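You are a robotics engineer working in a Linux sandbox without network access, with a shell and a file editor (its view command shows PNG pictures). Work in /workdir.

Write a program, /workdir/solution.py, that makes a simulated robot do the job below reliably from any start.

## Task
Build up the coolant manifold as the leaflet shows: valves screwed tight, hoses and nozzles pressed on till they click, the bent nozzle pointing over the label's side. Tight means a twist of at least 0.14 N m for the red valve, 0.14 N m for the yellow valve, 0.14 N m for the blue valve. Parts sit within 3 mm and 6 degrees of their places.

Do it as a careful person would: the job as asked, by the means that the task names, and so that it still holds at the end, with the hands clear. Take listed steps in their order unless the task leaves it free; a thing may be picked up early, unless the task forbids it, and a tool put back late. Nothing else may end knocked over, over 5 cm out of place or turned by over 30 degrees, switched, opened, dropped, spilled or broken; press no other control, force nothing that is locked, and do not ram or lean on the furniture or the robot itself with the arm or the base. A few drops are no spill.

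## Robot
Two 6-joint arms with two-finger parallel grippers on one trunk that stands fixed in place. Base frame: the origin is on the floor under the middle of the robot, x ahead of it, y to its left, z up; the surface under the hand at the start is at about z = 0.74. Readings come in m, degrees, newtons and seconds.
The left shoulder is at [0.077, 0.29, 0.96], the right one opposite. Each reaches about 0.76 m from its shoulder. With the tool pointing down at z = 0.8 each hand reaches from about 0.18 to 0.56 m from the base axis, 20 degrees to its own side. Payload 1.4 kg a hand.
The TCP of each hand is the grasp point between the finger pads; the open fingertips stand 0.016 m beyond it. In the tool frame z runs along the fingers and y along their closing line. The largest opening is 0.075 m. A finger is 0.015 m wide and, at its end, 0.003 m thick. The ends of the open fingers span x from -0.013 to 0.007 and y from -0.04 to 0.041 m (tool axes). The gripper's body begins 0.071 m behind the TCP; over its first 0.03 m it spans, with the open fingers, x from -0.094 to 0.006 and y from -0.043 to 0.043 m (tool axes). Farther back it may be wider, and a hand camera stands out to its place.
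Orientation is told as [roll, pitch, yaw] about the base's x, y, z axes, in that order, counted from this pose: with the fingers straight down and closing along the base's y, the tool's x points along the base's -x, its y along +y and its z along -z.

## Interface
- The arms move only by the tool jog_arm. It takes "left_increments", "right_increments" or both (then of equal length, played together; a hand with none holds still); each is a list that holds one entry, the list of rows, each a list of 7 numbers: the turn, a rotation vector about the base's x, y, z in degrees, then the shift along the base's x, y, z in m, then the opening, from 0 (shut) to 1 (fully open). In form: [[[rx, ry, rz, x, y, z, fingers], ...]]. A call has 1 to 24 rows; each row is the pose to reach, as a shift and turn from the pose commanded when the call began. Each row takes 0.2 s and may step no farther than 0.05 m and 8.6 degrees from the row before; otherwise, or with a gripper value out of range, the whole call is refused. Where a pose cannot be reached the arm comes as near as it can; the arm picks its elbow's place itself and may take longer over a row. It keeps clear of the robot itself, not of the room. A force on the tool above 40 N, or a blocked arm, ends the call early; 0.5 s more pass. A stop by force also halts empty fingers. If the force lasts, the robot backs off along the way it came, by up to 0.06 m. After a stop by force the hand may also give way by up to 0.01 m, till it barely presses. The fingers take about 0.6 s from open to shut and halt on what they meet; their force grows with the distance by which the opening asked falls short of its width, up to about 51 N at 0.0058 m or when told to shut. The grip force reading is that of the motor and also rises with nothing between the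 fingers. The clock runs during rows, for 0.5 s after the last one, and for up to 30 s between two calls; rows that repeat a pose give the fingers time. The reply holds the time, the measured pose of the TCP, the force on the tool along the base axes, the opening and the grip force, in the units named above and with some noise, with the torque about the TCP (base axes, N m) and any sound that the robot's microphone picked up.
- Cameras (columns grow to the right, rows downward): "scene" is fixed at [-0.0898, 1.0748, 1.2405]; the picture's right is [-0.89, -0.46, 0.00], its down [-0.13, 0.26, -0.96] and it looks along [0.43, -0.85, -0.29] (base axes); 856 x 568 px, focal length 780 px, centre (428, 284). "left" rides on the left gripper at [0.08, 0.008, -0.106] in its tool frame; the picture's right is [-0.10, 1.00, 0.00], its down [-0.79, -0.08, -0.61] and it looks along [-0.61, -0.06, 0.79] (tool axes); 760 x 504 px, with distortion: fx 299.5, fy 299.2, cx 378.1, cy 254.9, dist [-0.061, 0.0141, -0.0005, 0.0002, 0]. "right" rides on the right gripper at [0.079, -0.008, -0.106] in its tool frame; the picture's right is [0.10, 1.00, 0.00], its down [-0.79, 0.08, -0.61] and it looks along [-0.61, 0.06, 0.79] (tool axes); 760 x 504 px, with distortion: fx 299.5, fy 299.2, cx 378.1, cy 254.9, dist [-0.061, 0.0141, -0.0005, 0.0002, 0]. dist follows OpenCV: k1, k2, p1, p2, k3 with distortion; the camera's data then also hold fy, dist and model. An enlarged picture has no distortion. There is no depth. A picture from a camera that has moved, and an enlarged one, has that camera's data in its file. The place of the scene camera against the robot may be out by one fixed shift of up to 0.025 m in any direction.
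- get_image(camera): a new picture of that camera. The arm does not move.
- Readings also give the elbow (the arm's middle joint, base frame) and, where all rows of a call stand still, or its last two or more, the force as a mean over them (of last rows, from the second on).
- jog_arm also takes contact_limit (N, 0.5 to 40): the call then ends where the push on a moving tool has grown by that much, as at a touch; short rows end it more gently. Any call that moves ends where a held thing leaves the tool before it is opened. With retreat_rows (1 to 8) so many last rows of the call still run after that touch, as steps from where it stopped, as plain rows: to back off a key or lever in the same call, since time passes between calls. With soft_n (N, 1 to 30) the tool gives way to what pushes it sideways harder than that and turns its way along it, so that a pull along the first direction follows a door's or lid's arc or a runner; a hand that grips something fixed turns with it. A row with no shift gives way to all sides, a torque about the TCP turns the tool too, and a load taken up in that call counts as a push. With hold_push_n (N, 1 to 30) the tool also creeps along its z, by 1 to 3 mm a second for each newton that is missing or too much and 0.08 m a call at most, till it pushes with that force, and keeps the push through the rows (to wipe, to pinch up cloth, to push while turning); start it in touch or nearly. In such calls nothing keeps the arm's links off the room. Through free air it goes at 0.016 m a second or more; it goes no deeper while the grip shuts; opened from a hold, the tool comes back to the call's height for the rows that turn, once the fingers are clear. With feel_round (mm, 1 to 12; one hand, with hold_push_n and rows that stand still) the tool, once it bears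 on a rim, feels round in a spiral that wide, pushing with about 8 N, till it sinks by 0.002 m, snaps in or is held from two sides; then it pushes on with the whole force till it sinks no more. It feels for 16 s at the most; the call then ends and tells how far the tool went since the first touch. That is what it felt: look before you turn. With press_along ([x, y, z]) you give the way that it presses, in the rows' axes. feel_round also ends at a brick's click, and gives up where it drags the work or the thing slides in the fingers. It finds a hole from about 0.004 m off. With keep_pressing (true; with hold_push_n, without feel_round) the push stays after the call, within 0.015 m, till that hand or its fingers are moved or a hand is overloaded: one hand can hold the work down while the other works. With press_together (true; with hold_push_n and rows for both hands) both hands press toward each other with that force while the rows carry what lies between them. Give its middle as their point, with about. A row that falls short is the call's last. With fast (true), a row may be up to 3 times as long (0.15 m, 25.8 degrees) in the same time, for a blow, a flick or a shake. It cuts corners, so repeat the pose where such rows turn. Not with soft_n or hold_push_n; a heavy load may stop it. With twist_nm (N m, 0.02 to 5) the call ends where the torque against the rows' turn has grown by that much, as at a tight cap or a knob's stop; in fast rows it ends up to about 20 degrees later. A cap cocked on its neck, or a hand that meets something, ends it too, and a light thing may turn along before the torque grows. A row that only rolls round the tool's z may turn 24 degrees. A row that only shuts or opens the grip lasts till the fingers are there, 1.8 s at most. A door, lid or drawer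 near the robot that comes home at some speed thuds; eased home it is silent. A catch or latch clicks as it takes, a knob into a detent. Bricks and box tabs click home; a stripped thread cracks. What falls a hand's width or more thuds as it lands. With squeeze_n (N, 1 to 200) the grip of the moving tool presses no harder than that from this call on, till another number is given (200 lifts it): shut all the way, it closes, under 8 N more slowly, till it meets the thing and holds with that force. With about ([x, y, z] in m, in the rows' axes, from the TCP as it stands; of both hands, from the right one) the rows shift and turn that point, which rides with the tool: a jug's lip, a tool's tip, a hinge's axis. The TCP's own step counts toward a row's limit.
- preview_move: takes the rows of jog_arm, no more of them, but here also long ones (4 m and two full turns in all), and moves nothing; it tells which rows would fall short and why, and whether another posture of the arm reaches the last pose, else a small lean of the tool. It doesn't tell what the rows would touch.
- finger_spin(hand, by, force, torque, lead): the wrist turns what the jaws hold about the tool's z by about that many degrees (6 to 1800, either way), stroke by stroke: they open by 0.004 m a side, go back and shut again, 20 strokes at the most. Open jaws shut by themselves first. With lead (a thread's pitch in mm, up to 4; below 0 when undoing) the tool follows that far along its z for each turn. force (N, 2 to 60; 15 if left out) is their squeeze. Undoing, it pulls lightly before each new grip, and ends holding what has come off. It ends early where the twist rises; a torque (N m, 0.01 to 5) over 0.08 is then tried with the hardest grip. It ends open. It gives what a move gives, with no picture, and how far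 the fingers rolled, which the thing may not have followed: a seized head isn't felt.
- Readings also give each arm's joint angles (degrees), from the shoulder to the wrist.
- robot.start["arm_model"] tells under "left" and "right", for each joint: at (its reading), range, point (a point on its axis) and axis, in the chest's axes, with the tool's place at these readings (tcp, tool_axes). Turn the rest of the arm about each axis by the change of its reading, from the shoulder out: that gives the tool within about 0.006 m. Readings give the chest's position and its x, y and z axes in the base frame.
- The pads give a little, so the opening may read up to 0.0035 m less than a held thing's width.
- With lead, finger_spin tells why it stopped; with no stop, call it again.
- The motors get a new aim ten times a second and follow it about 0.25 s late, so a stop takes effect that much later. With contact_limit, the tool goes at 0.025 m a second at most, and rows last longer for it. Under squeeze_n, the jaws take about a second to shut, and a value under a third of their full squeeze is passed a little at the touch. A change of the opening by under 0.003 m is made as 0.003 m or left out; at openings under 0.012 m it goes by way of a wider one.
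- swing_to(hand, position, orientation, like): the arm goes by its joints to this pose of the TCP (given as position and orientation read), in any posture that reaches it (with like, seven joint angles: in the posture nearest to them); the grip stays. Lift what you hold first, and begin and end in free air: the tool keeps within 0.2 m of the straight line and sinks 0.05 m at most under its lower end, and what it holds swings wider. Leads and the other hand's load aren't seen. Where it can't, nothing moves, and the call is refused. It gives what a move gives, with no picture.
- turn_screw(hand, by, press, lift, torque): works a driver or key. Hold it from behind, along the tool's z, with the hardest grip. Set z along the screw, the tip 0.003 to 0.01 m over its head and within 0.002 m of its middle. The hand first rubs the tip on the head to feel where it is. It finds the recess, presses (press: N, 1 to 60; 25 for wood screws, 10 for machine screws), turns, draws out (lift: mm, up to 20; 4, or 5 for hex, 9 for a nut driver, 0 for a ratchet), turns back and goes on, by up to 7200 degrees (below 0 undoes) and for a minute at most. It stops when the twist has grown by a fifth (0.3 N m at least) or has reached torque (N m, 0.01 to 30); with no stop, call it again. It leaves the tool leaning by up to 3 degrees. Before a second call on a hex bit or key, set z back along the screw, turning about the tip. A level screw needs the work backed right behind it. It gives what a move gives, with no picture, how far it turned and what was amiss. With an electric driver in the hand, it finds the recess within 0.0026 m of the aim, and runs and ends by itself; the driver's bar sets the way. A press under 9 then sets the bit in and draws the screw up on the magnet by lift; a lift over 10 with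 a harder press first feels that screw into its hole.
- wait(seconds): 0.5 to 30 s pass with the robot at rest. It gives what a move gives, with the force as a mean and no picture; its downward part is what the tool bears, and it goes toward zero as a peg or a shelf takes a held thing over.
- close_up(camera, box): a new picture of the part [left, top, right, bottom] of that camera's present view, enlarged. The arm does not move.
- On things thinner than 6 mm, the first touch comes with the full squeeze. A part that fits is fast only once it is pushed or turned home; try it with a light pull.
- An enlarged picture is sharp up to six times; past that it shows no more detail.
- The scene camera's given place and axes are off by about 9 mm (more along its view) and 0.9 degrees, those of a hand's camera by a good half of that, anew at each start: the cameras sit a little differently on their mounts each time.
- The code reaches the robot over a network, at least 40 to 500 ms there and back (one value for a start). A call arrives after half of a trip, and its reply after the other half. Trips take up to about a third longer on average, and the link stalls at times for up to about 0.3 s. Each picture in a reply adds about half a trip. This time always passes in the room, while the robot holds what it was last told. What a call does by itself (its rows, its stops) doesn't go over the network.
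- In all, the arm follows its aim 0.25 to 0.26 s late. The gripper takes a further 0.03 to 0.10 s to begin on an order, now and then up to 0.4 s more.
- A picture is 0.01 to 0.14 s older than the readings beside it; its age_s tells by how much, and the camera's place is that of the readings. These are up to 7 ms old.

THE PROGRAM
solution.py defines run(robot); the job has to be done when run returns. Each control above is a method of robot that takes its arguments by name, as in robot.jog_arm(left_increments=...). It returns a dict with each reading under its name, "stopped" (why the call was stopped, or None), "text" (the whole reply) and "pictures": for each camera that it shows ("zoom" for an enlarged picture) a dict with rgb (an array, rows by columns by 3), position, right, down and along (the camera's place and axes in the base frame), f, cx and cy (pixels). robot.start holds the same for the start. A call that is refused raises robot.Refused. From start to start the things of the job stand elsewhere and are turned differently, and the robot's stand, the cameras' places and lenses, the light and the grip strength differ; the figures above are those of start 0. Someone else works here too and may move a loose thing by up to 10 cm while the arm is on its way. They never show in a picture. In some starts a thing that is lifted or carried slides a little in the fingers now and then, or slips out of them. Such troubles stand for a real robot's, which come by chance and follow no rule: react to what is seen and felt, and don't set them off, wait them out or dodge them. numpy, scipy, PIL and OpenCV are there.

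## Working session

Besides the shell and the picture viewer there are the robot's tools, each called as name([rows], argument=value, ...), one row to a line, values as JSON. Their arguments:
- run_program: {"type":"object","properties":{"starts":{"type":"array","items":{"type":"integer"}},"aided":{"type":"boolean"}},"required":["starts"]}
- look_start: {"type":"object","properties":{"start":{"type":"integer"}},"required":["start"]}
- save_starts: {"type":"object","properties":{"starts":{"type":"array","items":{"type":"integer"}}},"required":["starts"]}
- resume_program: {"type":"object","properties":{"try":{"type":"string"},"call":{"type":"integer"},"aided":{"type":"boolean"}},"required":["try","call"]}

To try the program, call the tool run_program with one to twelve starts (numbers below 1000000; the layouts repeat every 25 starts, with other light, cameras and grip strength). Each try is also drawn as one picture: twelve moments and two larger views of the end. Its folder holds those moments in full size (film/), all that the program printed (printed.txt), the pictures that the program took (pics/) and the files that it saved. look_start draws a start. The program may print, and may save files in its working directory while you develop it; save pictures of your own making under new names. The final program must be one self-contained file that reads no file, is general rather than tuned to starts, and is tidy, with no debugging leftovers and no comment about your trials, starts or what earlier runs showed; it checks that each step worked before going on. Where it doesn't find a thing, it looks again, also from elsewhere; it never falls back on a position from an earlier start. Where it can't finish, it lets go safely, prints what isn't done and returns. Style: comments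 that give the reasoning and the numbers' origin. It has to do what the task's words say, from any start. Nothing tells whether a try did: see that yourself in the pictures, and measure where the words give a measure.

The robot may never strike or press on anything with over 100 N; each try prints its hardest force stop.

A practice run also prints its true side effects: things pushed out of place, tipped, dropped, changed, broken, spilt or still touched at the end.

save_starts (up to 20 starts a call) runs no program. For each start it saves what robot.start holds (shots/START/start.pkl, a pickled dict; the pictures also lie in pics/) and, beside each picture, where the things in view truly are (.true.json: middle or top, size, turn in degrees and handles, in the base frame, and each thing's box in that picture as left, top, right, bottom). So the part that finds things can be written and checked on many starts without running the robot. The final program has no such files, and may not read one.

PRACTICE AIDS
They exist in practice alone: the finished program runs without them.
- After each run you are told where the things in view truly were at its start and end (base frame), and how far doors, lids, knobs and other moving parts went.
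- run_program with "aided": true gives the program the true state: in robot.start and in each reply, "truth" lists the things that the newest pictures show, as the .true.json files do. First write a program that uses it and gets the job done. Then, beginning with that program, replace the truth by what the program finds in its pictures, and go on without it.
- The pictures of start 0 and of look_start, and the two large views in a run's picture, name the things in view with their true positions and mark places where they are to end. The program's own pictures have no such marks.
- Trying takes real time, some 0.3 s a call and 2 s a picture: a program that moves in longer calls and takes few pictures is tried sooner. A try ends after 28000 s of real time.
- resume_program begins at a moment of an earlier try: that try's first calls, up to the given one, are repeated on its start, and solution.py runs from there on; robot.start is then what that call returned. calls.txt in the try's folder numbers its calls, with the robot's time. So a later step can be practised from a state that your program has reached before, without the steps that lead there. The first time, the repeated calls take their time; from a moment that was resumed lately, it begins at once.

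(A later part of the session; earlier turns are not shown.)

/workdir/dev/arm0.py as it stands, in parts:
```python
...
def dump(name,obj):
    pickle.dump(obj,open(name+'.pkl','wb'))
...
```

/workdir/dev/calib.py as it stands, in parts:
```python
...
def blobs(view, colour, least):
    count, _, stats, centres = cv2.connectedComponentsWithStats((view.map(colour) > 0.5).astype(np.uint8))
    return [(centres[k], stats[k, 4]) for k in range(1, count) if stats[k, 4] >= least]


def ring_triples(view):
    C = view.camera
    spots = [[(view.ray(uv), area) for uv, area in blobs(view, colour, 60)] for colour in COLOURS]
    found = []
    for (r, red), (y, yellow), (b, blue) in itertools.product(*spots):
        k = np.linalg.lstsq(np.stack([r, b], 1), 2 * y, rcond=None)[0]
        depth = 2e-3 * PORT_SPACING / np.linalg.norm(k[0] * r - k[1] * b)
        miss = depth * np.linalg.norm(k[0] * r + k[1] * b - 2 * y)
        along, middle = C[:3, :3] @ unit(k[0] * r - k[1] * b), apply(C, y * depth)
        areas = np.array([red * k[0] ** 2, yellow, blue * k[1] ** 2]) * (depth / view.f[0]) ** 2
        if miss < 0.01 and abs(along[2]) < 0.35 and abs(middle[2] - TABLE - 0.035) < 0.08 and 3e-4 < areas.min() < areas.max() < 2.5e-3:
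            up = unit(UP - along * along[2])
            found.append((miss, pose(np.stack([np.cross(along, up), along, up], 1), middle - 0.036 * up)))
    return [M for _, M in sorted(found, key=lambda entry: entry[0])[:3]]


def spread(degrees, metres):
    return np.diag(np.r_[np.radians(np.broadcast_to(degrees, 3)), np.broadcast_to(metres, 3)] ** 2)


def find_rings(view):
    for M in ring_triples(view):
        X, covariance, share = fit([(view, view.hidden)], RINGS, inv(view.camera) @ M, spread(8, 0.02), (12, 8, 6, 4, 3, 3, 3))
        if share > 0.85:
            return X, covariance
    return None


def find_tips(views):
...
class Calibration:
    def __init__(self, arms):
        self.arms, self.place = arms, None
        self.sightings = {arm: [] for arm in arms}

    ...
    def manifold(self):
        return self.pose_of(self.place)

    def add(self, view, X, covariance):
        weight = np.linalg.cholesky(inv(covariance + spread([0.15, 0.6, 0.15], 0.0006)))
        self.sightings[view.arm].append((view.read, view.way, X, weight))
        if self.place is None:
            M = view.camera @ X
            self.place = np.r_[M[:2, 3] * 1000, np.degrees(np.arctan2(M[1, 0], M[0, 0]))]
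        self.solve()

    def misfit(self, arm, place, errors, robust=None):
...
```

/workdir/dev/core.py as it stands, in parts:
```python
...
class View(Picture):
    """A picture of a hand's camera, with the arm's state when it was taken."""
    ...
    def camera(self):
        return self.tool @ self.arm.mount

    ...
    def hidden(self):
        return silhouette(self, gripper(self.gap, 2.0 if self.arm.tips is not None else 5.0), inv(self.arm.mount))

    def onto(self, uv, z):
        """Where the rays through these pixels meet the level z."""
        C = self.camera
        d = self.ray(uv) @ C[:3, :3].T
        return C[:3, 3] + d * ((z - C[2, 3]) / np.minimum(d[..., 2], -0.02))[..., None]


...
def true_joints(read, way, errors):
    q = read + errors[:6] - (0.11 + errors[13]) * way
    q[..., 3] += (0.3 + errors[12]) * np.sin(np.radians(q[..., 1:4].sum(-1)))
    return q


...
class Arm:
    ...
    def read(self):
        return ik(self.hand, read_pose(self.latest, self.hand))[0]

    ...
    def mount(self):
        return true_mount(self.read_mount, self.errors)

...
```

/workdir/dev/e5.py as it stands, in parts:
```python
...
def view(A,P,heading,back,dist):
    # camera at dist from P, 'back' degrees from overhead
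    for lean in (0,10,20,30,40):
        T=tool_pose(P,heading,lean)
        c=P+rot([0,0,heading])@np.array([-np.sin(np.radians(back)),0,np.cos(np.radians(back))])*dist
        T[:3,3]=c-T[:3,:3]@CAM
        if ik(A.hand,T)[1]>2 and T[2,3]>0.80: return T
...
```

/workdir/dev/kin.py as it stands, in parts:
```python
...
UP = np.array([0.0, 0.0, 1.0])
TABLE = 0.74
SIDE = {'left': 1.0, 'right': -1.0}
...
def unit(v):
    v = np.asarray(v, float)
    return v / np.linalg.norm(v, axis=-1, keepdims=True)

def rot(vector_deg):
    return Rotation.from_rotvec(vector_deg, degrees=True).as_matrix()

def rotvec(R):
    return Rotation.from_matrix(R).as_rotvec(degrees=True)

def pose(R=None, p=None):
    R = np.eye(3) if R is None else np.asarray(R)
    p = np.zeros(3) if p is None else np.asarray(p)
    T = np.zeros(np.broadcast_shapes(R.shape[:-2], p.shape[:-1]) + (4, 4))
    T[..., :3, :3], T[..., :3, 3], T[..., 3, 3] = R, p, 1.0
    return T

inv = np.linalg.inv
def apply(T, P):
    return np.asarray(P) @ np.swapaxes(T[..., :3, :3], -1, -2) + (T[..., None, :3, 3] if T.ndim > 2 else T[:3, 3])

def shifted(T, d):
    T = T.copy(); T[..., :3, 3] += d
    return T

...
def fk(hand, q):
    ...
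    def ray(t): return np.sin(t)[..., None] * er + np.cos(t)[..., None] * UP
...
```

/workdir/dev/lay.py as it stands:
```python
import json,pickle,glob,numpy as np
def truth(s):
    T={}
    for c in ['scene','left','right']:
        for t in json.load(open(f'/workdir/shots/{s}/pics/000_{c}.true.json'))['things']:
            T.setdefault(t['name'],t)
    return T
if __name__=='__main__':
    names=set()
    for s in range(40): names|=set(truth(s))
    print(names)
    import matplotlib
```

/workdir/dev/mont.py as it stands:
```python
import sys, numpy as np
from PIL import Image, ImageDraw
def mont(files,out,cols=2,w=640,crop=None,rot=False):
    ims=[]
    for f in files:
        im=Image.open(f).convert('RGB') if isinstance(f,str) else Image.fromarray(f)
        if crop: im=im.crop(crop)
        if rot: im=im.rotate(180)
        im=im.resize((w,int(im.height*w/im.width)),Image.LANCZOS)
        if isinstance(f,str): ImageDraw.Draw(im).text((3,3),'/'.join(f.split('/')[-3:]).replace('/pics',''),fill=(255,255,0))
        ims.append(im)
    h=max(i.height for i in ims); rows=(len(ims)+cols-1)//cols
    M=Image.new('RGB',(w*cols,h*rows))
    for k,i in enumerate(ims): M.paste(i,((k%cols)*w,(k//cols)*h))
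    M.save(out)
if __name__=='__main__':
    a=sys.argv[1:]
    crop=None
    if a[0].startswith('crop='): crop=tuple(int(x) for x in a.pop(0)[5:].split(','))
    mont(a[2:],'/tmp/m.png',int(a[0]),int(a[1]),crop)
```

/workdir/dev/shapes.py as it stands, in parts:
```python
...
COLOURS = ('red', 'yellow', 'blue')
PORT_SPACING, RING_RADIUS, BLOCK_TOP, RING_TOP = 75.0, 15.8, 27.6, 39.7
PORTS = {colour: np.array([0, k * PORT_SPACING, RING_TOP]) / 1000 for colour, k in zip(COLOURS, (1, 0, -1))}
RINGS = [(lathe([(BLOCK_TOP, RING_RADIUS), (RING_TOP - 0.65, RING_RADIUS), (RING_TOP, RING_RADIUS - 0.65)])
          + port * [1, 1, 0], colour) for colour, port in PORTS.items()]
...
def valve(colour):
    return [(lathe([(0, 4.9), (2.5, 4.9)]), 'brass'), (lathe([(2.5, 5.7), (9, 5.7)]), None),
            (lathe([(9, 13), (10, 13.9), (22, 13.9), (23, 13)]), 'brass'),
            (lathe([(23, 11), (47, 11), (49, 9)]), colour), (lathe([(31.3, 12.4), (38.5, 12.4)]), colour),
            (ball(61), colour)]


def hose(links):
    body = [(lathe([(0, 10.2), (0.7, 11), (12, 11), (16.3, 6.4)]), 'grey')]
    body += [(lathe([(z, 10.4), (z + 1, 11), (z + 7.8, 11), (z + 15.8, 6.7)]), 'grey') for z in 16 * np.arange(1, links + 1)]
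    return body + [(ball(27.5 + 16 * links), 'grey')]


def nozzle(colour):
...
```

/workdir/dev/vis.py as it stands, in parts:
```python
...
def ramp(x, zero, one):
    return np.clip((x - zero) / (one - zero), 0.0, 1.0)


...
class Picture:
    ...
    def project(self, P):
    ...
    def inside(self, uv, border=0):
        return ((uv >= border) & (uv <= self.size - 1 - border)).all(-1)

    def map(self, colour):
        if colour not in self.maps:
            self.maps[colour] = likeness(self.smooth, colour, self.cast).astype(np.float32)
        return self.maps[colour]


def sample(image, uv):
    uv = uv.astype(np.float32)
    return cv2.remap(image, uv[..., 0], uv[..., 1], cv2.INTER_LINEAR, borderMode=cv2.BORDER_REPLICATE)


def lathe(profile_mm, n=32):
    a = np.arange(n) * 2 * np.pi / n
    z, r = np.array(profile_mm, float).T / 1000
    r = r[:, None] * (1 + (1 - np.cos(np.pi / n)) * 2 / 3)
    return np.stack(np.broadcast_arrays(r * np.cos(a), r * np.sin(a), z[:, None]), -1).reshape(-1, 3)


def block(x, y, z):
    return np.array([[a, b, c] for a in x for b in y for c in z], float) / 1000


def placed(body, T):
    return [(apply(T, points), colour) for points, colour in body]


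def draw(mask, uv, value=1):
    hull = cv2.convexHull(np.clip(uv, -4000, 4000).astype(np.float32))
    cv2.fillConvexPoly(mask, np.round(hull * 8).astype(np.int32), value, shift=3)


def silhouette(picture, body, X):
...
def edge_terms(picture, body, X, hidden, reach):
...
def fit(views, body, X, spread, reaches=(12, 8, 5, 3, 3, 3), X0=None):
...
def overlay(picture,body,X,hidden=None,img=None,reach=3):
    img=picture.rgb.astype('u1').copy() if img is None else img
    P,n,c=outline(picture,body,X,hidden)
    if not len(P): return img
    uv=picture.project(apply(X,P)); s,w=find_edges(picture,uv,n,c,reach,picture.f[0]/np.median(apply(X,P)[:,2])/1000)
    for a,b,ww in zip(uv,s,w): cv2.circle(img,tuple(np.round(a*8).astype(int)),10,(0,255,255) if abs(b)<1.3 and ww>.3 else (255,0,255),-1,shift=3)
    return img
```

```bash
cd /workdir; cat > dev/off.py <<'E'
import sys,glob,os; sys.path.insert(0,'/workdir/dev')
from calib import *
from mont import mont
from lay import truth
np.set_printoptions(precision=1,suppress=True,linewidth=200)
class FakeRobot: pass
def view_of(arms,d):
    a=[a for a in arms if a.hand==d['hand']][0]; v=View.__new__(View)
    Picture.__init__(v,dict(rgb=cv2.imdecode(d['jpg'],1),f=d['f'][0],fy=d['f'][1],cx=d['centre'][0]+.5,cy=d['centre'][1]+.5,dist=d['dist']),a.cast)
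    v.arm,v.gap,v.way,v.read=a,d['gap'],d['way'],d['read']; return v
def load(folder):
    L=pickle.load(open(folder+'/log.pkl','rb')); R=FakeRobot(); R.start=L['start']
    arms=[Arm(R,h,dict(R.start)) for h in SIDE]
    return arms,[(t,view_of(arms,d)) for t,d in L['log']]
def survey_dir(s): return sorted(glob.glob(f'/workdir/runs/02[0-9]_start{s}')+glob.glob(f'/workdir/runs/019_start{s}'))[0]
def calibrated(s,tips=True):
    arms,V=load(survey_dir(s)); cal=Calibration(arms); bad=[]
    for a in arms:
        if tips: a.tips=find_tips([v for t,v in V if t=='wide' and v.arm is a])
    for t,v in V:
        f=find_rings(v)
        if f: cal.add(v,*f)
        elif t=='zoom': bad.append(v)
    return arms,cal,V,bad
E
cat > /tmp/a.py <<'E'
exec(open('/workdir/dev/off.py').read())
B=[]
for s in (0,1,2,3,5,6,7,8):
    arms,cal,V,bad=calibrated(s,False); B+=bad
    print(s,cal.place)
    for a in arms:
        tips=find_tips([v for t,v in V if t=='wide' and v.arm is a]); o=''
        if tips is not None:
            r=a.lens.ray(tips); X=inv(a.mount); k=np.linalg.lstsq(np.stack([-r[0],r[1]],1),X[:3,1]*(0.075+0.003),rcond=None)[0]; o=apply(a.mount,r*k[:,None]).mean(0)*1000
        print('  ',len(cal.sightings[a]),a.errors,o,'rms',np.sqrt(np.mean(cal.misfit(a,cal.place,a.errors)**2)).round(2))
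mont([v.rgb.astype('u1') for v in B[:9]],'/tmp/m.png',3,400)
E
rm /tmp/m.png; python3 /tmp/a.py | tr -s ' '
```

```text
0 [461.1 60.9 -2.4]
 9 [-1.9 0.6 0.3 1.6 -0.3 3. -0.2 0. 0.3 -1.9 1.1 10.3 -0.3 -0.1] rms 0.92
 8 [ -2.3 1. -0.5 9.6 -1.5 -0.9 0.2 0.3 -0. 3.7 -11.4 6.2 1.2 -0.1] [ 9.7 -2.6 24.1] rms 4.9
1 [520.3 -64.7 1.6]
 9 [ 1.8 0.5 0.8 2.8 0.3 0.1 -0.1 0. 0.1 -1.3 5.7 2.6 -0.3 -0.1] [ 6.5 0.7 10.8] rms 0.93
 7 [ 1.5 0.6 -0.2 0.6 -1.2 -1.6 0.2 -0.3 -0.2 -2.4 2.7 1.4 -0.3 -0. ] [ 5.9 -0.3 13.9] rms 0.66
2 [528.3 15.7 -0.6]
 9 [-0.9 0.9 -0.1 -1.3 -0.9 -0.5 -0. 0.1 0.1 -0.1 -0.9 3.4 -0.6 -0. ] [ 1.3 -4.9 22. ] rms 0.88
 9 [-1. 0.7 0.1 0.7 -1.8 -1.1 -0.1 0.1 -0.2 3.4 1.1 -1.7 -0.3 -0. ] [ 5.2 -1.8 11.5] rms 0.92
3 [473.9 80.2 1.6]
 5 [ 1.6 0.8 -0.5 2.6 0.7 -0.7 -0.1 0.1 -0.1 1.6 -1.4 0.9 0. -0. ] [ 6.5 3.3 14.7] rms 0.54
 6 [ 1.2 0.2 0.4 -1.8 -1.3 -2.1 0. -0.2 -0.2 -1.1 -1.8 11.2 -0.1 -0. ] [ 7.5 -0.8 13.4] rms 0.62
5 [487. -91.2 -1.2]
 7 [-0.7 0.7 -0.5 -3.2 1.3 -1.9 -0.3 -0.2 -0. -3.8 4.2 1.3 0. 0. ] [ 6.1 1.1 13.1] rms 0.83
 9 [-1.1 0.7 -0.7 -0.9 0.2 -3.9 -0.4 -0. -0.4 3.4 3.7 4.3 0. -0. ] [ 8.1 -2.4 13.1] rms 1.38
6 [471. 34. 2.]
 8 [ 1.2 1.4 -0.4 3.8 -1.6 1.5 -0.2 0.4 0.7 -4.2 4.3 8.3 -0.1 -0. ] [ 7.7 0.6 14.4] rms 1.09
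 8 [ 2.3 0.9 -0.6 -0.9 1. -0.3 -0.6 -0.1 0.2 -3.8 0.9 -0.5 -0.2 -0. ] [ 6.3 -0.9 12.3] rms 0.78
7 [480. -15.3 2.3]
 8 [ 2.3 1. 0. 2.1 1.2 2.5 -0. -0.2 -0.1 2. 5.1 7. -0.3 0. ] [ 6.2 0.8 12.3] rms 0.99
 8 [ 1.8 1.1 -1.4 -1.6 -0.8 -4. -0. 0.5 0.1 1.4 -1.1 -3.6 0.3 0. ] [ 6.5 -1. 14.2] rms 0.99
8 [487.9 -16.6 1.8]
 3 [ 2.1 1.3 -0.6 0.1 1.4 1.8 0.3 -0.1 0.1 -1.4 -0. -4. -0.1 -0. ] [ 6.6 1.3 10.2] rms 0.55
 3 [ 2. 0.9 -0.7 -4.2 -0.1 0.2 -0.1 -0.5 -0.4 0.9 -2. 4.1 -0.1 -0. ] [ 6.8 -1.9 10.7] rms 0.51
```

View /tmp/m.png

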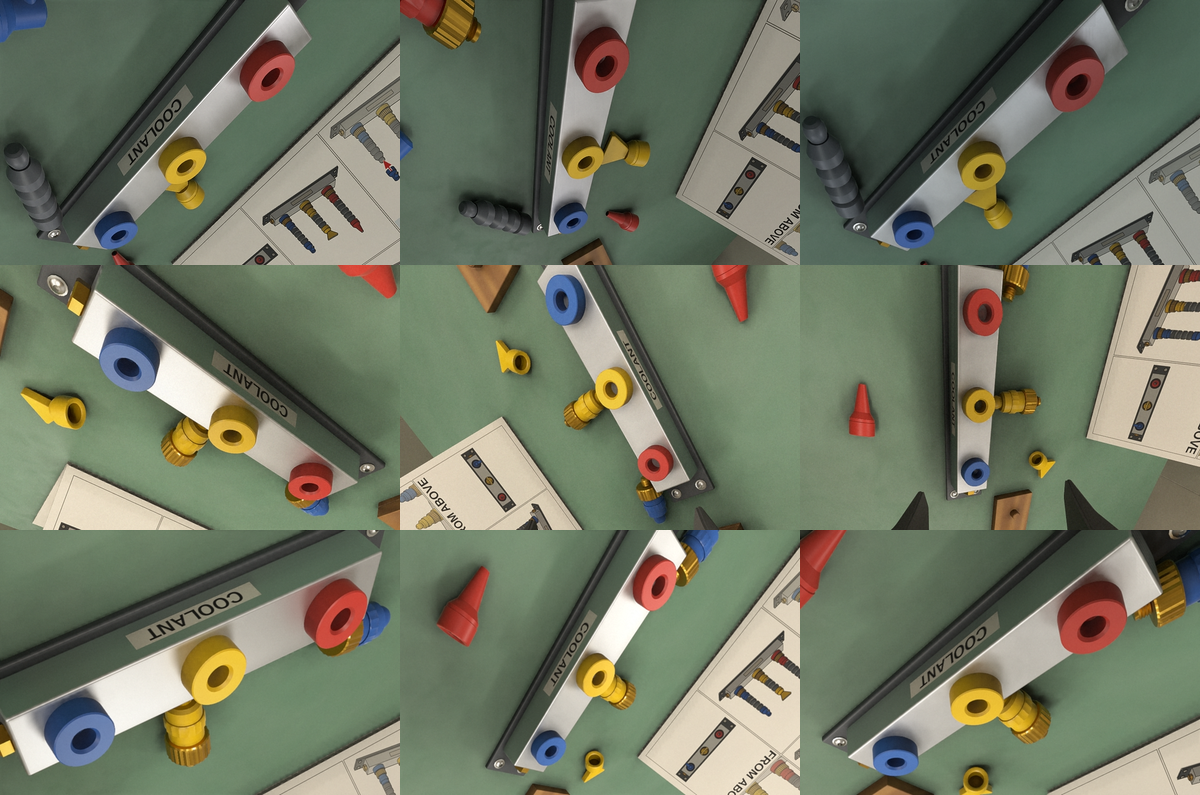

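```bash
cd /workdir; python3 - <<'E'
s=open('/workdir/dev/calib.py').read()
a=s.index('def ring_triples'); b=s.index('def spread')
s=s[:a]+'''def ring_guesses(view):
    """Poses of the manifold in the camera's frame, from pairs of spots that may be two of its rings."""
    C = view.camera
    spots = {colour: [(C[:3, :3] @ view.ray(uv), area) for uv, area in blobs(view, colour, 60)] for colour in COLOURS}
    found = []
    for one, other in itertools.combinations(COLOURS, 2):
        for (a, area_a), (b, area_b), slope in itertools.product(spots[one], spots[other], (-0.15, -0.07, 0, 0.07, 0.15)):
            normal = np.array([0, slope, 1])
            if max(a @ normal, b @ normal) > -0.1:
                continue
            A, B = -a / (a @ normal), -b / (b @ normal)
            scale = (PORTS[one] - PORTS[other])[1] / np.linalg.norm(A - B)
            areas = np.array([area_a / (a @ normal) ** 2, area_b / (b @ normal) ** 2]) * (scale / view.f[0]) ** 2
            along = unit(A - B)
            up = unit(UP - along * along[2])
            M = pose(np.stack([np.cross(along, up), along, up], 1), C[:3, 3] + scale * A - along * PORTS[one][1] - 0.036 * up)
            if 3e-4 < areas.min() and areas.max() < 2.5e-3 and abs(M[2, 3] - TABLE) < 0.06:
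                X = inv(C) @ M
                match = [sample(view.map(colour), view.project(apply(X, 0.85 * points[32:64] + 0.15 * PORTS[colour]))[None]).mean()
                         for points, colour in RINGS]
                found.append((min(match) + sum(match), X))
    return [X for match, X in sorted(found, key=lambda entry: -entry[0])[:3] if match > 2.2]


'''+s[b:]
s=s.replace('''    for M in ring_triples(view):
        X, covariance, share = fit([(view, view.hidden)], RINGS, inv(view.camera) @ M,''','''    for X in ring_guesses(view):
        X, covariance, share = fit([(view, view.hidden)], RINGS, X,''').replace('share > 0.85','share > 0.75')
open('/workdir/dev/calib.py','w').write(s)
E
sed -i 's/^APEX = .*/APEX = np.array([0.0047, 0.0025, 0.016])/' dev/core.py
cat > /tmp/a.py <<'E'
exec(open('/workdir/dev/off.py').read())
B=[]
for s in (0,3,5,8):
    arms,cal,V,bad=calibrated(s); B+=bad
    print(s,cal.place,len(bad))
    for a in arms:
        print('  ',len(cal.sightings[a]),a.errors,'rms',np.sqrt(np.mean(cal.misfit(a,cal.place,a.errors)**2)).round(2),a.tips is None)
        if s in (0,5) and a.hand=='right':
            for read,way,X,w in cal.sightings[a]:
                M=fk(a.hand,true_joints(read,way,a.errors))[0]@a.mount@X; print('      ',read.round(),(M[:3,3]-cal.manifold[:3,3])*1000,rotvec(M[:3,:3]@cal.manifold[:3,:3].T))
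E
python3 /tmp/a.py | tr -s ' '
```

```text
0 [460.2 59.3 -2.6] 0
 9 [-2.1 0.6 0.3 1.6 -0.3 3. -0.2 0. 0.3 -2. 1.1 10.3 -0.3 -0.1] rms 1.0 True
 8 [-2.5 1.5 0.5 8.9 -1.8 -1.3 0.6 -0.4 -0. 7.4 -1.3 1.7 -0. -0.1] rms 5.82 False
 [-25. -2. 109. 74. -1. -15.] [ 5.8 12.4 -7.2] [1.7 0.7 1.2]
 [34. 31. 68. 62. 8. 24.] [1.2 2.1 1.3] [-0.3 1.4 -0.3]
 [44. 15. 87. 66. 2. 18.] [-3.8 -2.5 4.3] [-1.4 2.3 -0.8]
 [ 19. 31. 72. 50. -37. -45.] [-0.3 -0.3 -1.4] [-0.2 0.7 -0.5]
 [ 41. 2. 123. 4. -8. -42.] [-2.5 -1.2 2.9] [-0.7 0.5 -0.5]
 [ 36. 5. 114. 16. -2. 92.] [-2.4 -5. 0.8] [-0.6 1.5 -0.7]
 [37. 41. 52. 65. -1. 93.] [0.6 1. 1.4] [-0.3 0.8 -0.3]
 [ 71. 27. 85. 45. 45. 107.] [-11.3 -22.5 -9.7] [-2.4 1.4 -0.9]
3 [474.4 81.6 1.7] 0
 9 [ 2. 0.9 -0.2 2.4 0.9 0.1 -0.2 0.6 -0.2 -2.4 -0.2 -0. -0.3 0. ] rms 0.85 False
 8 [ 1. 0.7 -0.2 -1.7 -1.6 -2.2 0.1 -0.2 -0.2 -0.6 -0.5 11.3 -0. 0. ] rms 0.8 False
5 [486.4 -91.5 -1.3] 0
 7 [-0.7 0.7 -0.4 -3.2 1.4 -1.4 -0.3 0.1 -0.3 -5.5 4.1 1.1 -0.1 0. ] rms 0.79 False
 9 [-1.2 1. -0.9 -0.8 0.2 -4.5 -0.2 -0.7 -0.1 6.8 6.1 4.3 0. -0. ] rms 1.06 False
 [-25. -3. 110. 74. 0. -16.] [ 15.8 15.8 -16.6] [ 2.5 -0.9 2.5]
 [-12. 22. 74. 70. -3. -4.] [ 0. 5.3 -4.9] [1. 1.2 0.5]
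 [36. 31. 69. 71. 6. 28.] [-1.2 0.5 1.2] [ 0.1 2.1 -0. ]
 [44. 16. 89. 76. -0. 21.] [-1.2 -0.2 -0.2] [-0.1 0.8 0. ]
 [ 4. 29. 80. 66. -37. -70.] [-0.5 -0.3 0.6] [0.5 1.5 0.1]
 [ 45. -9. 133. 20. 17. -26.] [-1.5 0.9 -1.1] [ 0. 2.3 -0.1]
 [ 10. -2. 124. 26. -16. 49.] [-0. -0.8 0.4] [-0.1 2.2 -0.1]
 [ 41. 31. 70. 75. 25. 108.] [-1.1 0.5 1.4] [0.4 2.1 0.1]
 [ 37. -1. 121. 34. 21. 109.] [ 0.1 0.1 -0.3] [ 0. 2.1 -0.1]
8 [489.6 -14.2 2.1] 0
 8 [ 2.6 0.9 -0.3 0. 1.4 2.3 0.2 0. -0.3 -2.5 -1.9 -2.1 -0. -0. ] rms 0.81 False
 7 [ 1.6 0.6 -0.5 -4.6 -0.5 -0.4 -0.1 -0.5 -0.4 2.5 -3.1 6.9 -0. -0. ] rms 0.86 False
```

```bash
cd /workdir; cat > /tmp/a.py <<'E'
exec(open('/workdir/dev/off.py').read())
import calib
D=[calibrated(s) for s in (1,5,6)]
for r,bt,ch in ((15.8,27.6,.65),(15.8,28.6,.65),(15.8,26.6,.65),(16,27.6,.65),(15.6,27.6,.65),(15.8,27.6,0.1),(15.8,27.6,1.3)):
    R=[(lathe([(bt,r),(RING_TOP-ch,r),(RING_TOP,r-ch)])+p*[1,1,0],c) for c,p in PORTS.items()]; out=[]
    for arms,cal,V,bad in D:
        E=[];S=[]
        for t,v in V:
            if t!='zoom': continue
            h=v.hidden; X,c,sh=fit([(v,h)],R,inv(v.camera)@cal.manifold,spread(8,.02),(6,4,3,3,3))
            J,s,w=edge_terms(v,R,X,h,3); S.append(np.median(np.abs(s)))
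            E.append(rotvec((v.camera@X)[:3,:3]@cal.manifold[:3,:3].T)[1])
        out.append('%.2f±%.2f mad %.3f'%(np.mean(E),np.std(E),np.mean(S)))
    print(r,bt,ch,out)
arms,cal,V,bad=D[1]; Z=[v for t,v in V if t=='zoom']
mont([overlay(v,RINGS,find_rings(v)[0],v.hidden) for v in (Z[6],Z[8])],'/tmp/m.png',2,760)
E
rm /tmp/m.png; python3 /tmp/a.py
```

```text
15.8 27.6 0.65 ['1.69±0.23 mad 0.136', '1.58±0.52 mad 0.135', '1.90±0.44 mad 0.119']
15.8 28.6 0.65 ['-0.60±0.90 mad 0.201', '-0.69±0.75 mad 0.196', '0.06±1.59 mad 0.204']
15.8 26.6 0.65 ['3.90±1.12 mad 0.342', '3.79±1.50 mad 0.324', '3.46±1.80 mad 0.291']
16 27.6 0.65 ['2.07±0.46 mad 0.213', '2.30±0.93 mad 0.223', '1.72±1.39 mad 0.193']
15.6 27.6 0.65 ['1.13±0.54 mad 0.178', '0.94±0.43 mad 0.171', '1.80±1.61 mad 0.204']
15.8 27.6 0.1 ['2.88±0.36 mad 0.223', '2.80±0.83 mad 0.218', '2.66±0.92 mad 0.201']
15.8 27.6 1.3 ['0.40±0.61 mad 0.136', '0.27±0.41 mad 0.135', '0.83±1.07 mad 0.141']
```

View /tmp/m.png

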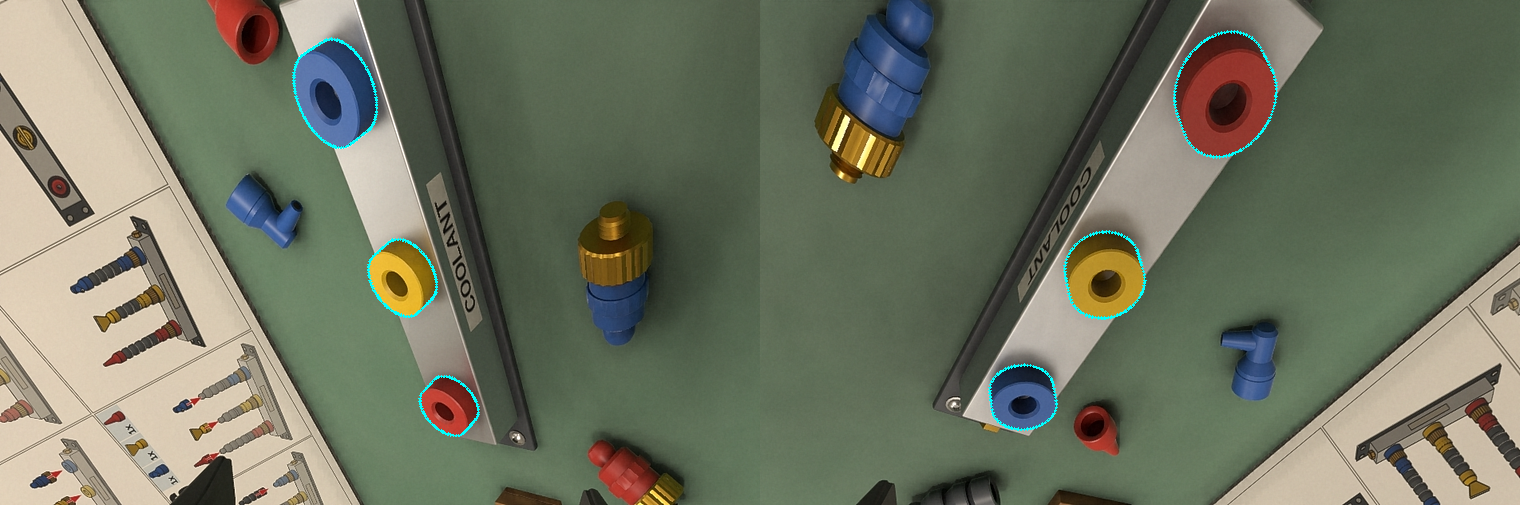

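```bash
cd /workdir; sed -i 's/75.0, 15.8, 27.6, 39.7/75.0, 15.8, 28.0, 39.7/; s/RING_TOP - 0.65/RING_TOP - 1/; s/RING_RADIUS - 0.65/RING_RADIUS - 1/' dev/shapes.py; sed -i 's/spread(\[0.15, 0.6, 0.15\], 0.0006)/spread([0.2, 1.0, 0.2], 0.0007)/' dev/calib.py
cat > /tmp/a.py <<'E'
exec(open('/workdir/dev/off.py').read())
ims=[]
for s in (0,1,2,3,5,6,7,8):
    arms,cal,V,bad=calibrated(s)
    X,Y=np.meshgrid(np.arange(0.85,0.15,-0.002),np.arange(0.6,-0.65,-0.002),indexing='ij'); G=np.stack([X,Y,0*X+0.745],-1)
    best=np.zeros(X.shape); img=np.zeros(X.shape+(3,),'u1')
    for t,v in V:
        if t!='wide': continue
        C=v.camera; P=apply(inv(C),G); uv=v.project(P); ok=v.inside(uv,2)&(P[...,2]>0.05)&(sample(v.hidden,uv)==0)&(np.hypot(*(P[...,:2]/P[...,2:]).transpose(2,0,1))<1.5)
        w=ok*((C[2,3]-.745)/np.linalg.norm(P,axis=-1)); m=w>best; img[m]=sample(v.rgb,uv)[m]; best[m]=w[m]
    for n,t in truth(s).items(): cv2.circle(img,(int((0.6-t['centre'][1])/.002),int((0.85-t['centre'][0])/.002)),2,(255,255,255),-1)
    cv2.putText(img,str(s),(5,20),0,0.7,(255,255,0),2); ims.append(img)
mont(ims,'/tmp/m.png',2,700)
E
rm /tmp/m.png; python3 /tmp/a.py
```

```text
(no output)
```

View /tmp/m.png

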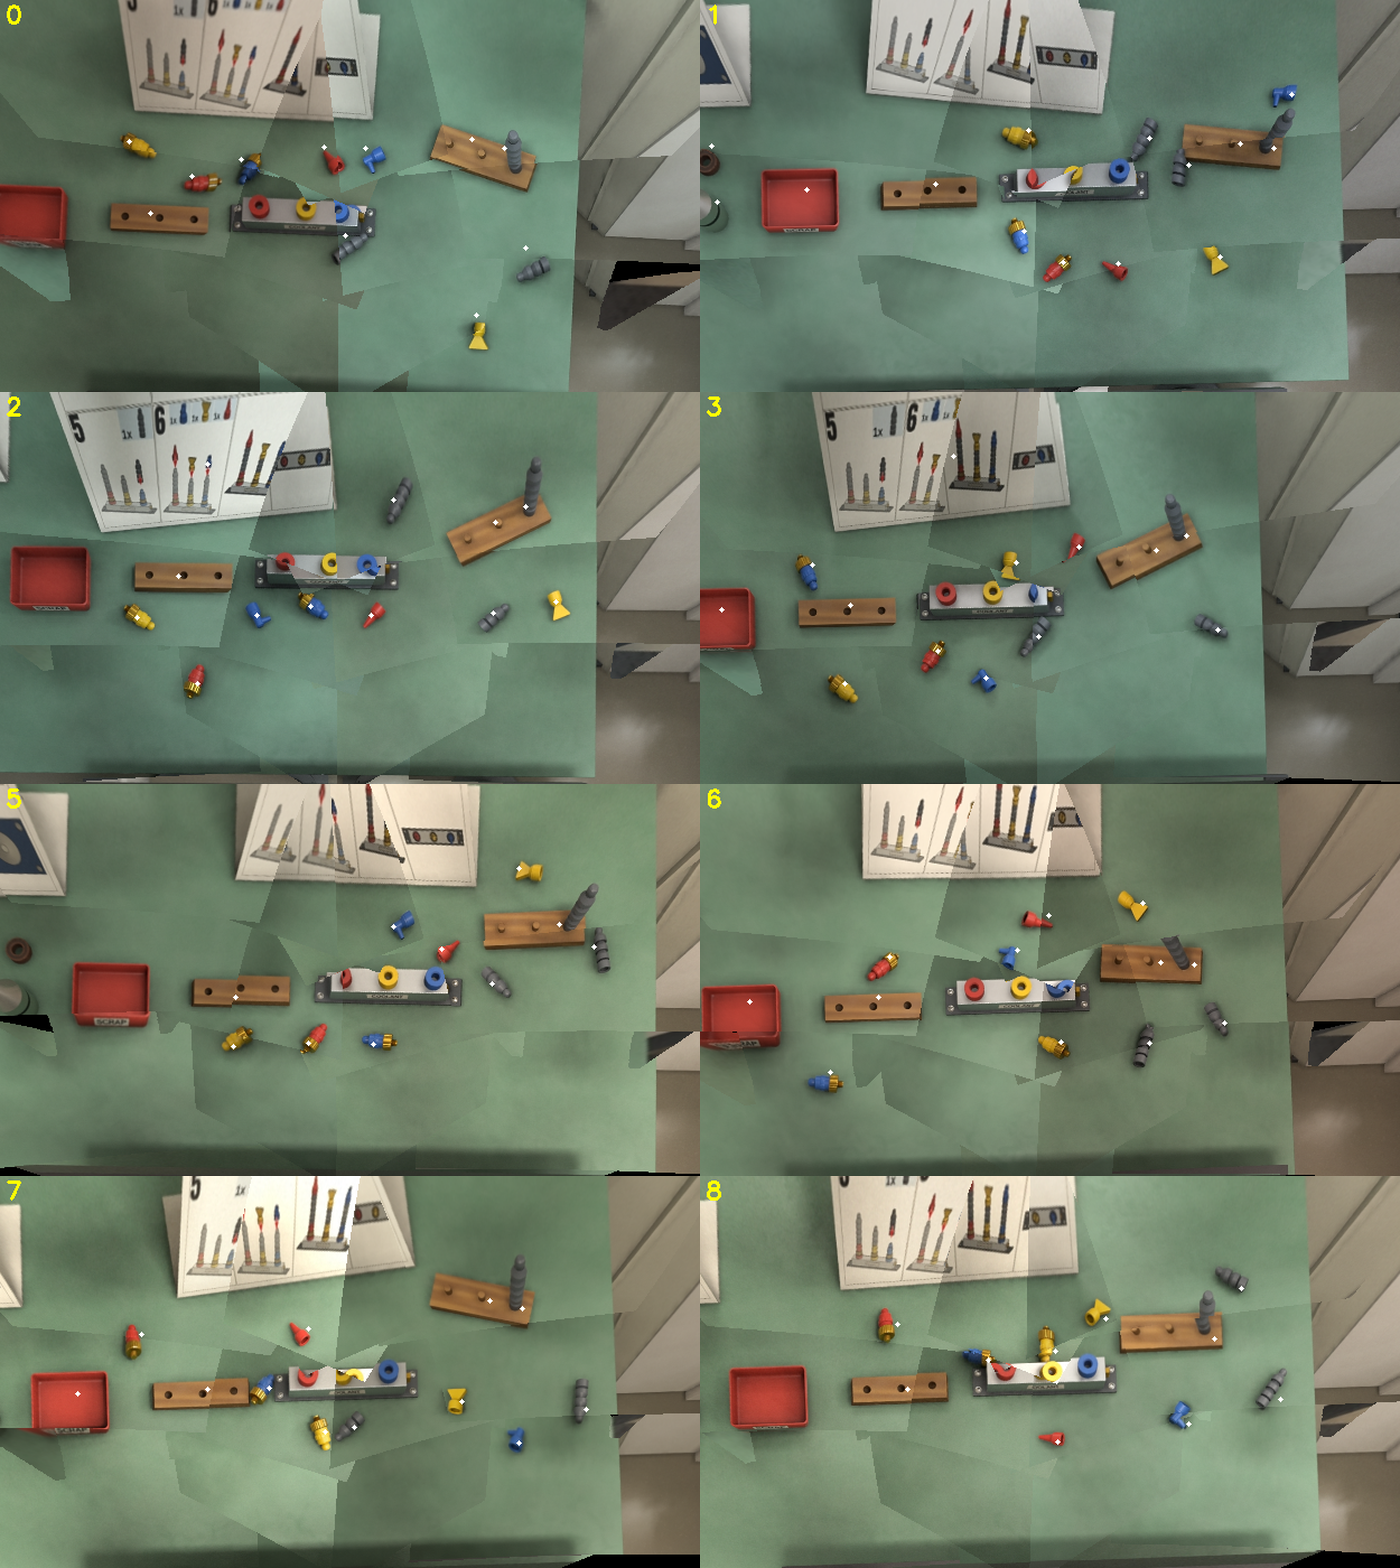

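```bash
cd /workdir; cat > dev/parts.py <<'E'
from calib import *
#BEGIN
class Kind:
    """A part: its shape, and how it lies on a level top (tilt of its axis, turns about it, height of its middle)."""

    def __init__(self, name, body, colour, length, tilt, height, rolls=(0,)):
        self.name, self.body, self.colour, self.length = name, body, colour, length / 1000
        self.family = name.split()[1]
        self.round = self.family != 'nozzle' or colour == 'red'
        self.points = np.vstack([points for points, _ in body])
        self.middle = np.array([0, 0, self.length / 2])
        self.rests = [pose(rot([0, 0, heading]) @ rot([0, tilt, 0]) @ rot([0, 0, roll]), [0, 0, TABLE + height / 1000])
                      @ pose(p=-self.middle) for heading in range(0, 360, 12) for roll in rolls]
        if self.family != 'valve':
            self.rests += [pose(rot([0, 0, heading]), [0, 0, TABLE + (0.012 if self.family == 'hose' else 0)])
                           for heading in range(0, 1 if self.round else 360, 20)]


VALVES = [Kind(colour + ' valve', valve(colour), colour, 61, 97, 13) for colour in COLOURS]
HOSES = [Kind(name + ' hose', hose(links), 'grey', 27.5 + 16 * links, 90, 11)
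         for name, links in (('long', 4), ('short', 2), ('medium', 3))]
NOZZLES = [Kind('jet nozzle', nozzle('red'), 'red', 45, 104, 8), Kind('fan nozzle', nozzle('yellow'), 'yellow', 43, 104, 9),
           Kind('bent nozzle', nozzle('blue'), 'blue', 38, 100, 9.5, (105, -105))]
KINDS = VALVES + HOSES + NOZZLES
MANIFOLD = RINGS + [(block([-19.5, 19.5], [-105, 105], [0, BLOCK_TOP]), None), (block([-23.5, 23.5], [-129, 129], [0, 3]), None),
                    (block([-8, 8], [-113, -105], [6, 22]), None)]


def evidence(view, colour):
    """How much each pixel looks like this colour of part; hoses are told from paper and steel by being dark."""
    if colour != 'grey':
        return view.map(colour)
    if 'hose' not in view.maps:
        bench = np.median(view.smooth[::4, ::4, 1][view.map('bench')[::4, ::4] > 0.5].tolist() or [120])
        view.maps['hose'] = view.map('grey') * ramp(view.smooth[..., 1] / bench, 1.3, 1.05).astype(np.float32)
    return view.maps['hose']


class Patch:
    """The surroundings of one spot, as a camera aimed straight at it would show them, at 1.25 mm a pixel."""

    def __init__(self, view, spot, hidden, half=64):
        self.view, self.spot = view, spot
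        self.axes = Rotation.align_vectors([unit(spot)], [UP])[0].as_matrix()
        self.f, self.half = np.linalg.norm(spot) / 0.00125, half
        grid = np.stack(np.meshgrid(*[np.arange(-half, half + 1)] * 2), -1)
        self.uv = view.project(self.ray(grid + half))
        self.seen = (view.inside(self.uv) & (sample(hidden, self.uv) == 0)).astype(np.float32)
        self.maps = {}

    def ray(self, uv):
        return np.concatenate([(uv - self.half) / self.f, np.ones_like(uv[..., :1])], -1) @ self.axes.T

    def project(self, P):
        P = P @ self.axes
        return P[..., :2] / P[..., 2:] * self.f + self.half

    def gain(self, colour):
        """+1 where a pixel has the colour, -1 where it has not, 0 where it is hidden."""
        if colour not in self.maps:
            self.maps[colour] = (2 * sample(evidence(self.view, colour), self.uv) - 1) * self.seen
        return self.maps[colour]

    def stencils(self, body, X):
        masks = {}
        for points, colour in sorted(body, key=lambda piece: -apply(X, piece[0].mean(0))[2]):
            uv = self.project(apply(X, points))
            for other in masks.values():
                draw(other, uv, 0)
            draw(masks.setdefault(colour or 'brass', np.zeros(self.seen.shape, np.uint8)), uv)
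        return masks

    def match(self, body, X, reach):
        """Slide the body's silhouette across the line of sight to where it covers most of its colours."""
        masks = self.stencils(body, X)
        x, y, w, h = cv2.boundingRect(sum(masks.values()))
        if not w:
            return -np.inf, X
        score = sum(cv2.matchTemplate(np.pad(self.gain(colour), reach)[y:y + h + 2 * reach, x:x + w + 2 * reach],
                                      mask[y:y + h, x:x + w].astype(np.float32), cv2.TM_CCORR) for colour, mask in masks.items())
        _, best, _, at = cv2.minMaxLoc(score)
        return best, shifted(X, self.axes[:, :2] @ (np.array(at) - reach) * 0.00125)

    def judge(self, body, X):
        """Pixels explained, their share of the visible silhouette, and the share of the silhouette that is visible."""
        masks = self.stencils(body, X)
        score = sum((self.gain(colour) * mask).sum() for colour, mask in masks.items())
        whole = sum(masks.values())
        seen = (whole * self.seen).sum()
        return score, score / max(seen, 1), seen / max(whole.sum(), 1)


class Sighting:
    def __init__(self, kind, view, X, covariance, edges, score, cover, visible):
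        self.kind, self.view, self.X, self.covariance = kind, view, X, covariance
        self.edges, self.score, self.cover, self.visible = edges, score, cover, visible
        self.merit = score * (0.25 + edges)
        self.good = cover > 0.55 and edges > 0.55 and visible > 0.5

    @property
    def pose(self):
        return self.view.camera @ self.X

    @property
    def middle(self):
        return apply(self.pose, self.kind.middle)


def refine(kind, view, X, hidden, degrees=8, metres=0.005, deep=0.005, first=4.0):
    """Fit the part's outline, starting from X, which is known to these degrees, and metres across and along the view."""
    middle = apply(X, kind.middle)
    sight = X[:3, :3].T @ unit(middle)
    prior = spread([degrees, degrees, 0.01 if kind.round else degrees], metres)
    prior[3:, 3:] += np.outer(sight, sight) * (deep ** 2 - metres ** 2)
    per_mm = view.f[0] / middle[2] / 1000
    reaches = [max(3, round(mm * per_mm)) for mm in first * np.array([1, 1, 0.6, 0.4, 0.25, 0.1, 0])]
    centred = pose(p=kind.middle)
    X, covariance, edges = fit([(view, hidden)], placed(kind.body, inv(centred)), X @ centred, prior, reaches)
    X = X @ inv(centred)
    return Sighting(kind, view, X, covariance, edges, *Patch(view, middle, hidden).judge(kind.body, X))


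def identify(view, uv, kinds, hidden):
    """The best of these kinds of part, lying or standing, to explain what the picture shows round this pixel."""
    C = view.camera
    patch = Patch(view, apply(inv(C), view.onto(uv, TABLE + 0.011)), hidden)
    sightings = []
    for kind in kinds:
        tries = []
        for rest in kind.rests:
            middle = apply(rest, kind.middle)
            score, X = patch.match(kind.body, inv(C) @ shifted(rest, view.onto(uv, middle[2]) - middle), 20)
            now = apply(X, kind.middle)
            X = shifted(X, now * ((middle[2] - C[2, 3]) / (C[2, :3] @ now) - 1))
            tries.append((score, X))
        tries.sort(key=lambda entry: -entry[0])
        taken = []
        for score, X in tries:
            same = [X[:3, 2] @ Y[:3, 2] > 0.85 and (kind.round or X[:3, 0] @ Y[:3, 0] > 0.7) for Y in taken]
            if score > max(80, 0.7 * tries[0][0]) and len(taken) < 3 and not any(same):
                taken.append(X)
        sightings += [refine(kind, view, X, hidden) for X in taken]
    return max(sightings, key=lambda s: s.merit, default=None)


def grown(mask, pixels):
    return cv2.dilate(mask, cv2.getStructuringElement(cv2.MORPH_ELLIPSE, (2 * round(pixels) + 1,) * 2))


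def spots(view, colour, hidden):
    """Pixels in the middle of part-sized patches of this colour that border on the bench."""
    C = view.camera
    per_mm = view.f[0] / np.linalg.norm(view.onto(view.size / 2, TABLE) - C[:3, 3]) / 1000
    mask = ((evidence(view, colour) > 0.5) & (hidden == 0)).astype(np.uint8)
    mask = cv2.morphologyEx(mask, cv2.MORPH_OPEN, np.ones((max(3, round(3 * per_mm)),) * 2, np.uint8))
    count, labels, stats, centres = cv2.connectedComponentsWithStats(mask)
    found = []
    for k in np.nonzero(stats[1:, 4] > 40)[0] + 1:
        P = view.onto(centres[k], TABLE + 0.011)
        scale = view.f[0] / apply(inv(C), P)[2] / 1000
        if 150 < stats[k, 4] / scale ** 2 < 6000 and np.linalg.norm(P - C[:3, 3]) < 0.6:
            own = (labels == k).astype(np.uint8)
            rim = (grown(own, 5 * scale) > grown(own, 2 * scale)) & (hidden == 0)
            if rim.any() and view.map('bench')[rim].mean() > 0.3:
                found.append(centres[k])
    return found


def find_parts(view, kinds, hidden):
    found = []
    for colour in sorted({kind.colour for kind in kinds}):
        for uv in spots(view, colour, hidden):
            seen = identify(view, uv, [kind for kind in kinds if kind.colour == colour], hidden)
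            if seen:
                found.append(seen)
    return found
E
cat > /tmp/a.py <<'E'
exec(open('/workdir/dev/off.py').read())
from parts import *
import multiprocessing as mp
cv2.setNumThreads(1)
def work(s):
    arms,cal,V,bad=calibrated(s); T=truth(s); out=[]; t0=time.time()
    for t,v in V:
        if t!='wide': continue
        hid=v.hidden|grown(silhouette(v,MANIFOLD,inv(v.camera)@cal.manifold),2)
        for f in find_parts(v,KINDS,hid):
            n=min(T,key=lambda n:np.linalg.norm(f.middle-T[n]['centre'])); t=T[n]
            out.append(dict(s=s,hand=v.arm.hand,read=v.read,way=v.way,X=f.X,cov=f.covariance,kind=f.kind.name,near=n.replace(' jointed',''),t=t,d=f.middle-t['centre'],axis=f.pose[:3,2],good=f.good,st=(f.score,f.cover,f.edges,f.visible)))
    return out,time.time()-t0,[(a.hand,a.read_mount,a.tips,cal.sightings[a],a.errors) for a in arms],cal.place
R=mp.Pool(2).map(work,(0,1,2,3,5,6,7,8)); pickle.dump(R,open('/tmp/R.pkl','wb'))
for out,t,_,_ in R:
    G=[o for o in out if o['good']]
    print(out[0]['s'],'%.0fs'%t,len(out),len(G),'missing',{k.name for k in KINDS}-{o['kind'] for o in G if o['kind']==o['near']},'wrong',[(o['kind'],o['near'],int(np.linalg.norm(o['d'])*1000)) for o in G if o['kind']!=o['near']])
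print([(o['kind'],o['t']['yaw'],int(np.degrees(np.arctan2(o['axis'][1],o['axis'][0])))) for o in R[4][0] if o['good']][:14])
E
python3 /tmp/a.py
```

```text
0 11s 62 49 missing set() wrong [('medium hose', 'valve block', 336), ('long hose', 'yellow valve', 428), ('medium hose', 'long hose', 32), ('long hose', 'medium hose', 26)]
1 12s 63 50 missing {'long hose'} wrong [('short hose', 'cone head', 392), ('short hose', 'cone head', 61), ('medium hose', 'valve block', 301), ('long hose', 'medium hose', 22), ('long hose', 'hose board', 60), ('long hose', 'hose board', 61), ('medium hose', 'long hose', 13), ('short hose', 'medium hose', 9), ('long hose', 'bent nozzle', 56)]
2 12s 68 46 missing set() wrong [('short hose', 'yellow valve', 378), ('short hose', 'medium hose', 6), ('short hose', 'medium hose', 8), ('jet nozzle', 'yellow valve', 129), ('short hose', 'medium hose', 3), ('medium hose', 'long hose', 5), ('medium hose', 'long hose', 18)]
3 13s 64 47 missing set() wrong [('long hose', 'medium hose', 14), ('short hose', 'scrap tray', 240), ('long hose', 'medium hose', 4), ('medium hose', 'long hose', 16)]
5 12s 65 41 missing set() wrong [('bent nozzle', 'blue valve', 5), ('fan nozzle', 'yellow valve', 647), ('medium hose', 'valve block', 284), ('long hose', 'medium hose', 147), ('medium hose', 'long hose', 15)]
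6 11s 62 51 missing set() wrong [('medium hose', 'scrap tray', 234), ('long hose', 'red valve', 286), ('long hose', 'hose board', 39), ('short hose', 'medium hose', 11), ('medium hose', 'long hose', 15), ('medium hose', 'long hose', 20)]
7 13s 75 50 missing {'long hose'} wrong [('yellow valve', 'blue valve', 14), ('yellow valve', 'blue valve', 17), ('long hose', 'red valve', 190), ('short hose', 'medium hose', 20), ('long hose', 'hose board', 44), ('long hose', 'hose board', 57), ('short hose', 'long hose', 85), ('medium hose', 'long hose', 25)]
8 13s 80 48 missing set() wrong [('bent nozzle', 'blue valve', 30), ('long hose', 'valve block', 335), ('bent nozzle', 'blue valve', 24), ('short hose', 'valve block', 454), ('short hose', 'red valve', 212), ('medium hose', 'long hose', 31), ('medium hose', 'long hose', 31)]
[('bent nozzle', 169.0, -95), ('red valve', 46.0, -37), ('yellow valve', 40.0, 119), ('fan nozzle', 40.0, 61), ('medium hose', -90.0, 179), ('bent nozzle', 169.0, 118), ('jet nozzle', -36.0, -37), ('blue valve', 169.0, 82), ('short hose', 45.0, -133), ('red valve', 46.0, -35), ('jet nozzle', -36.0, -37), ('blue valve', 169.0, 83), ('bent nozzle', 169.0, 118), ('red valve', 46.0, -36)]
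```

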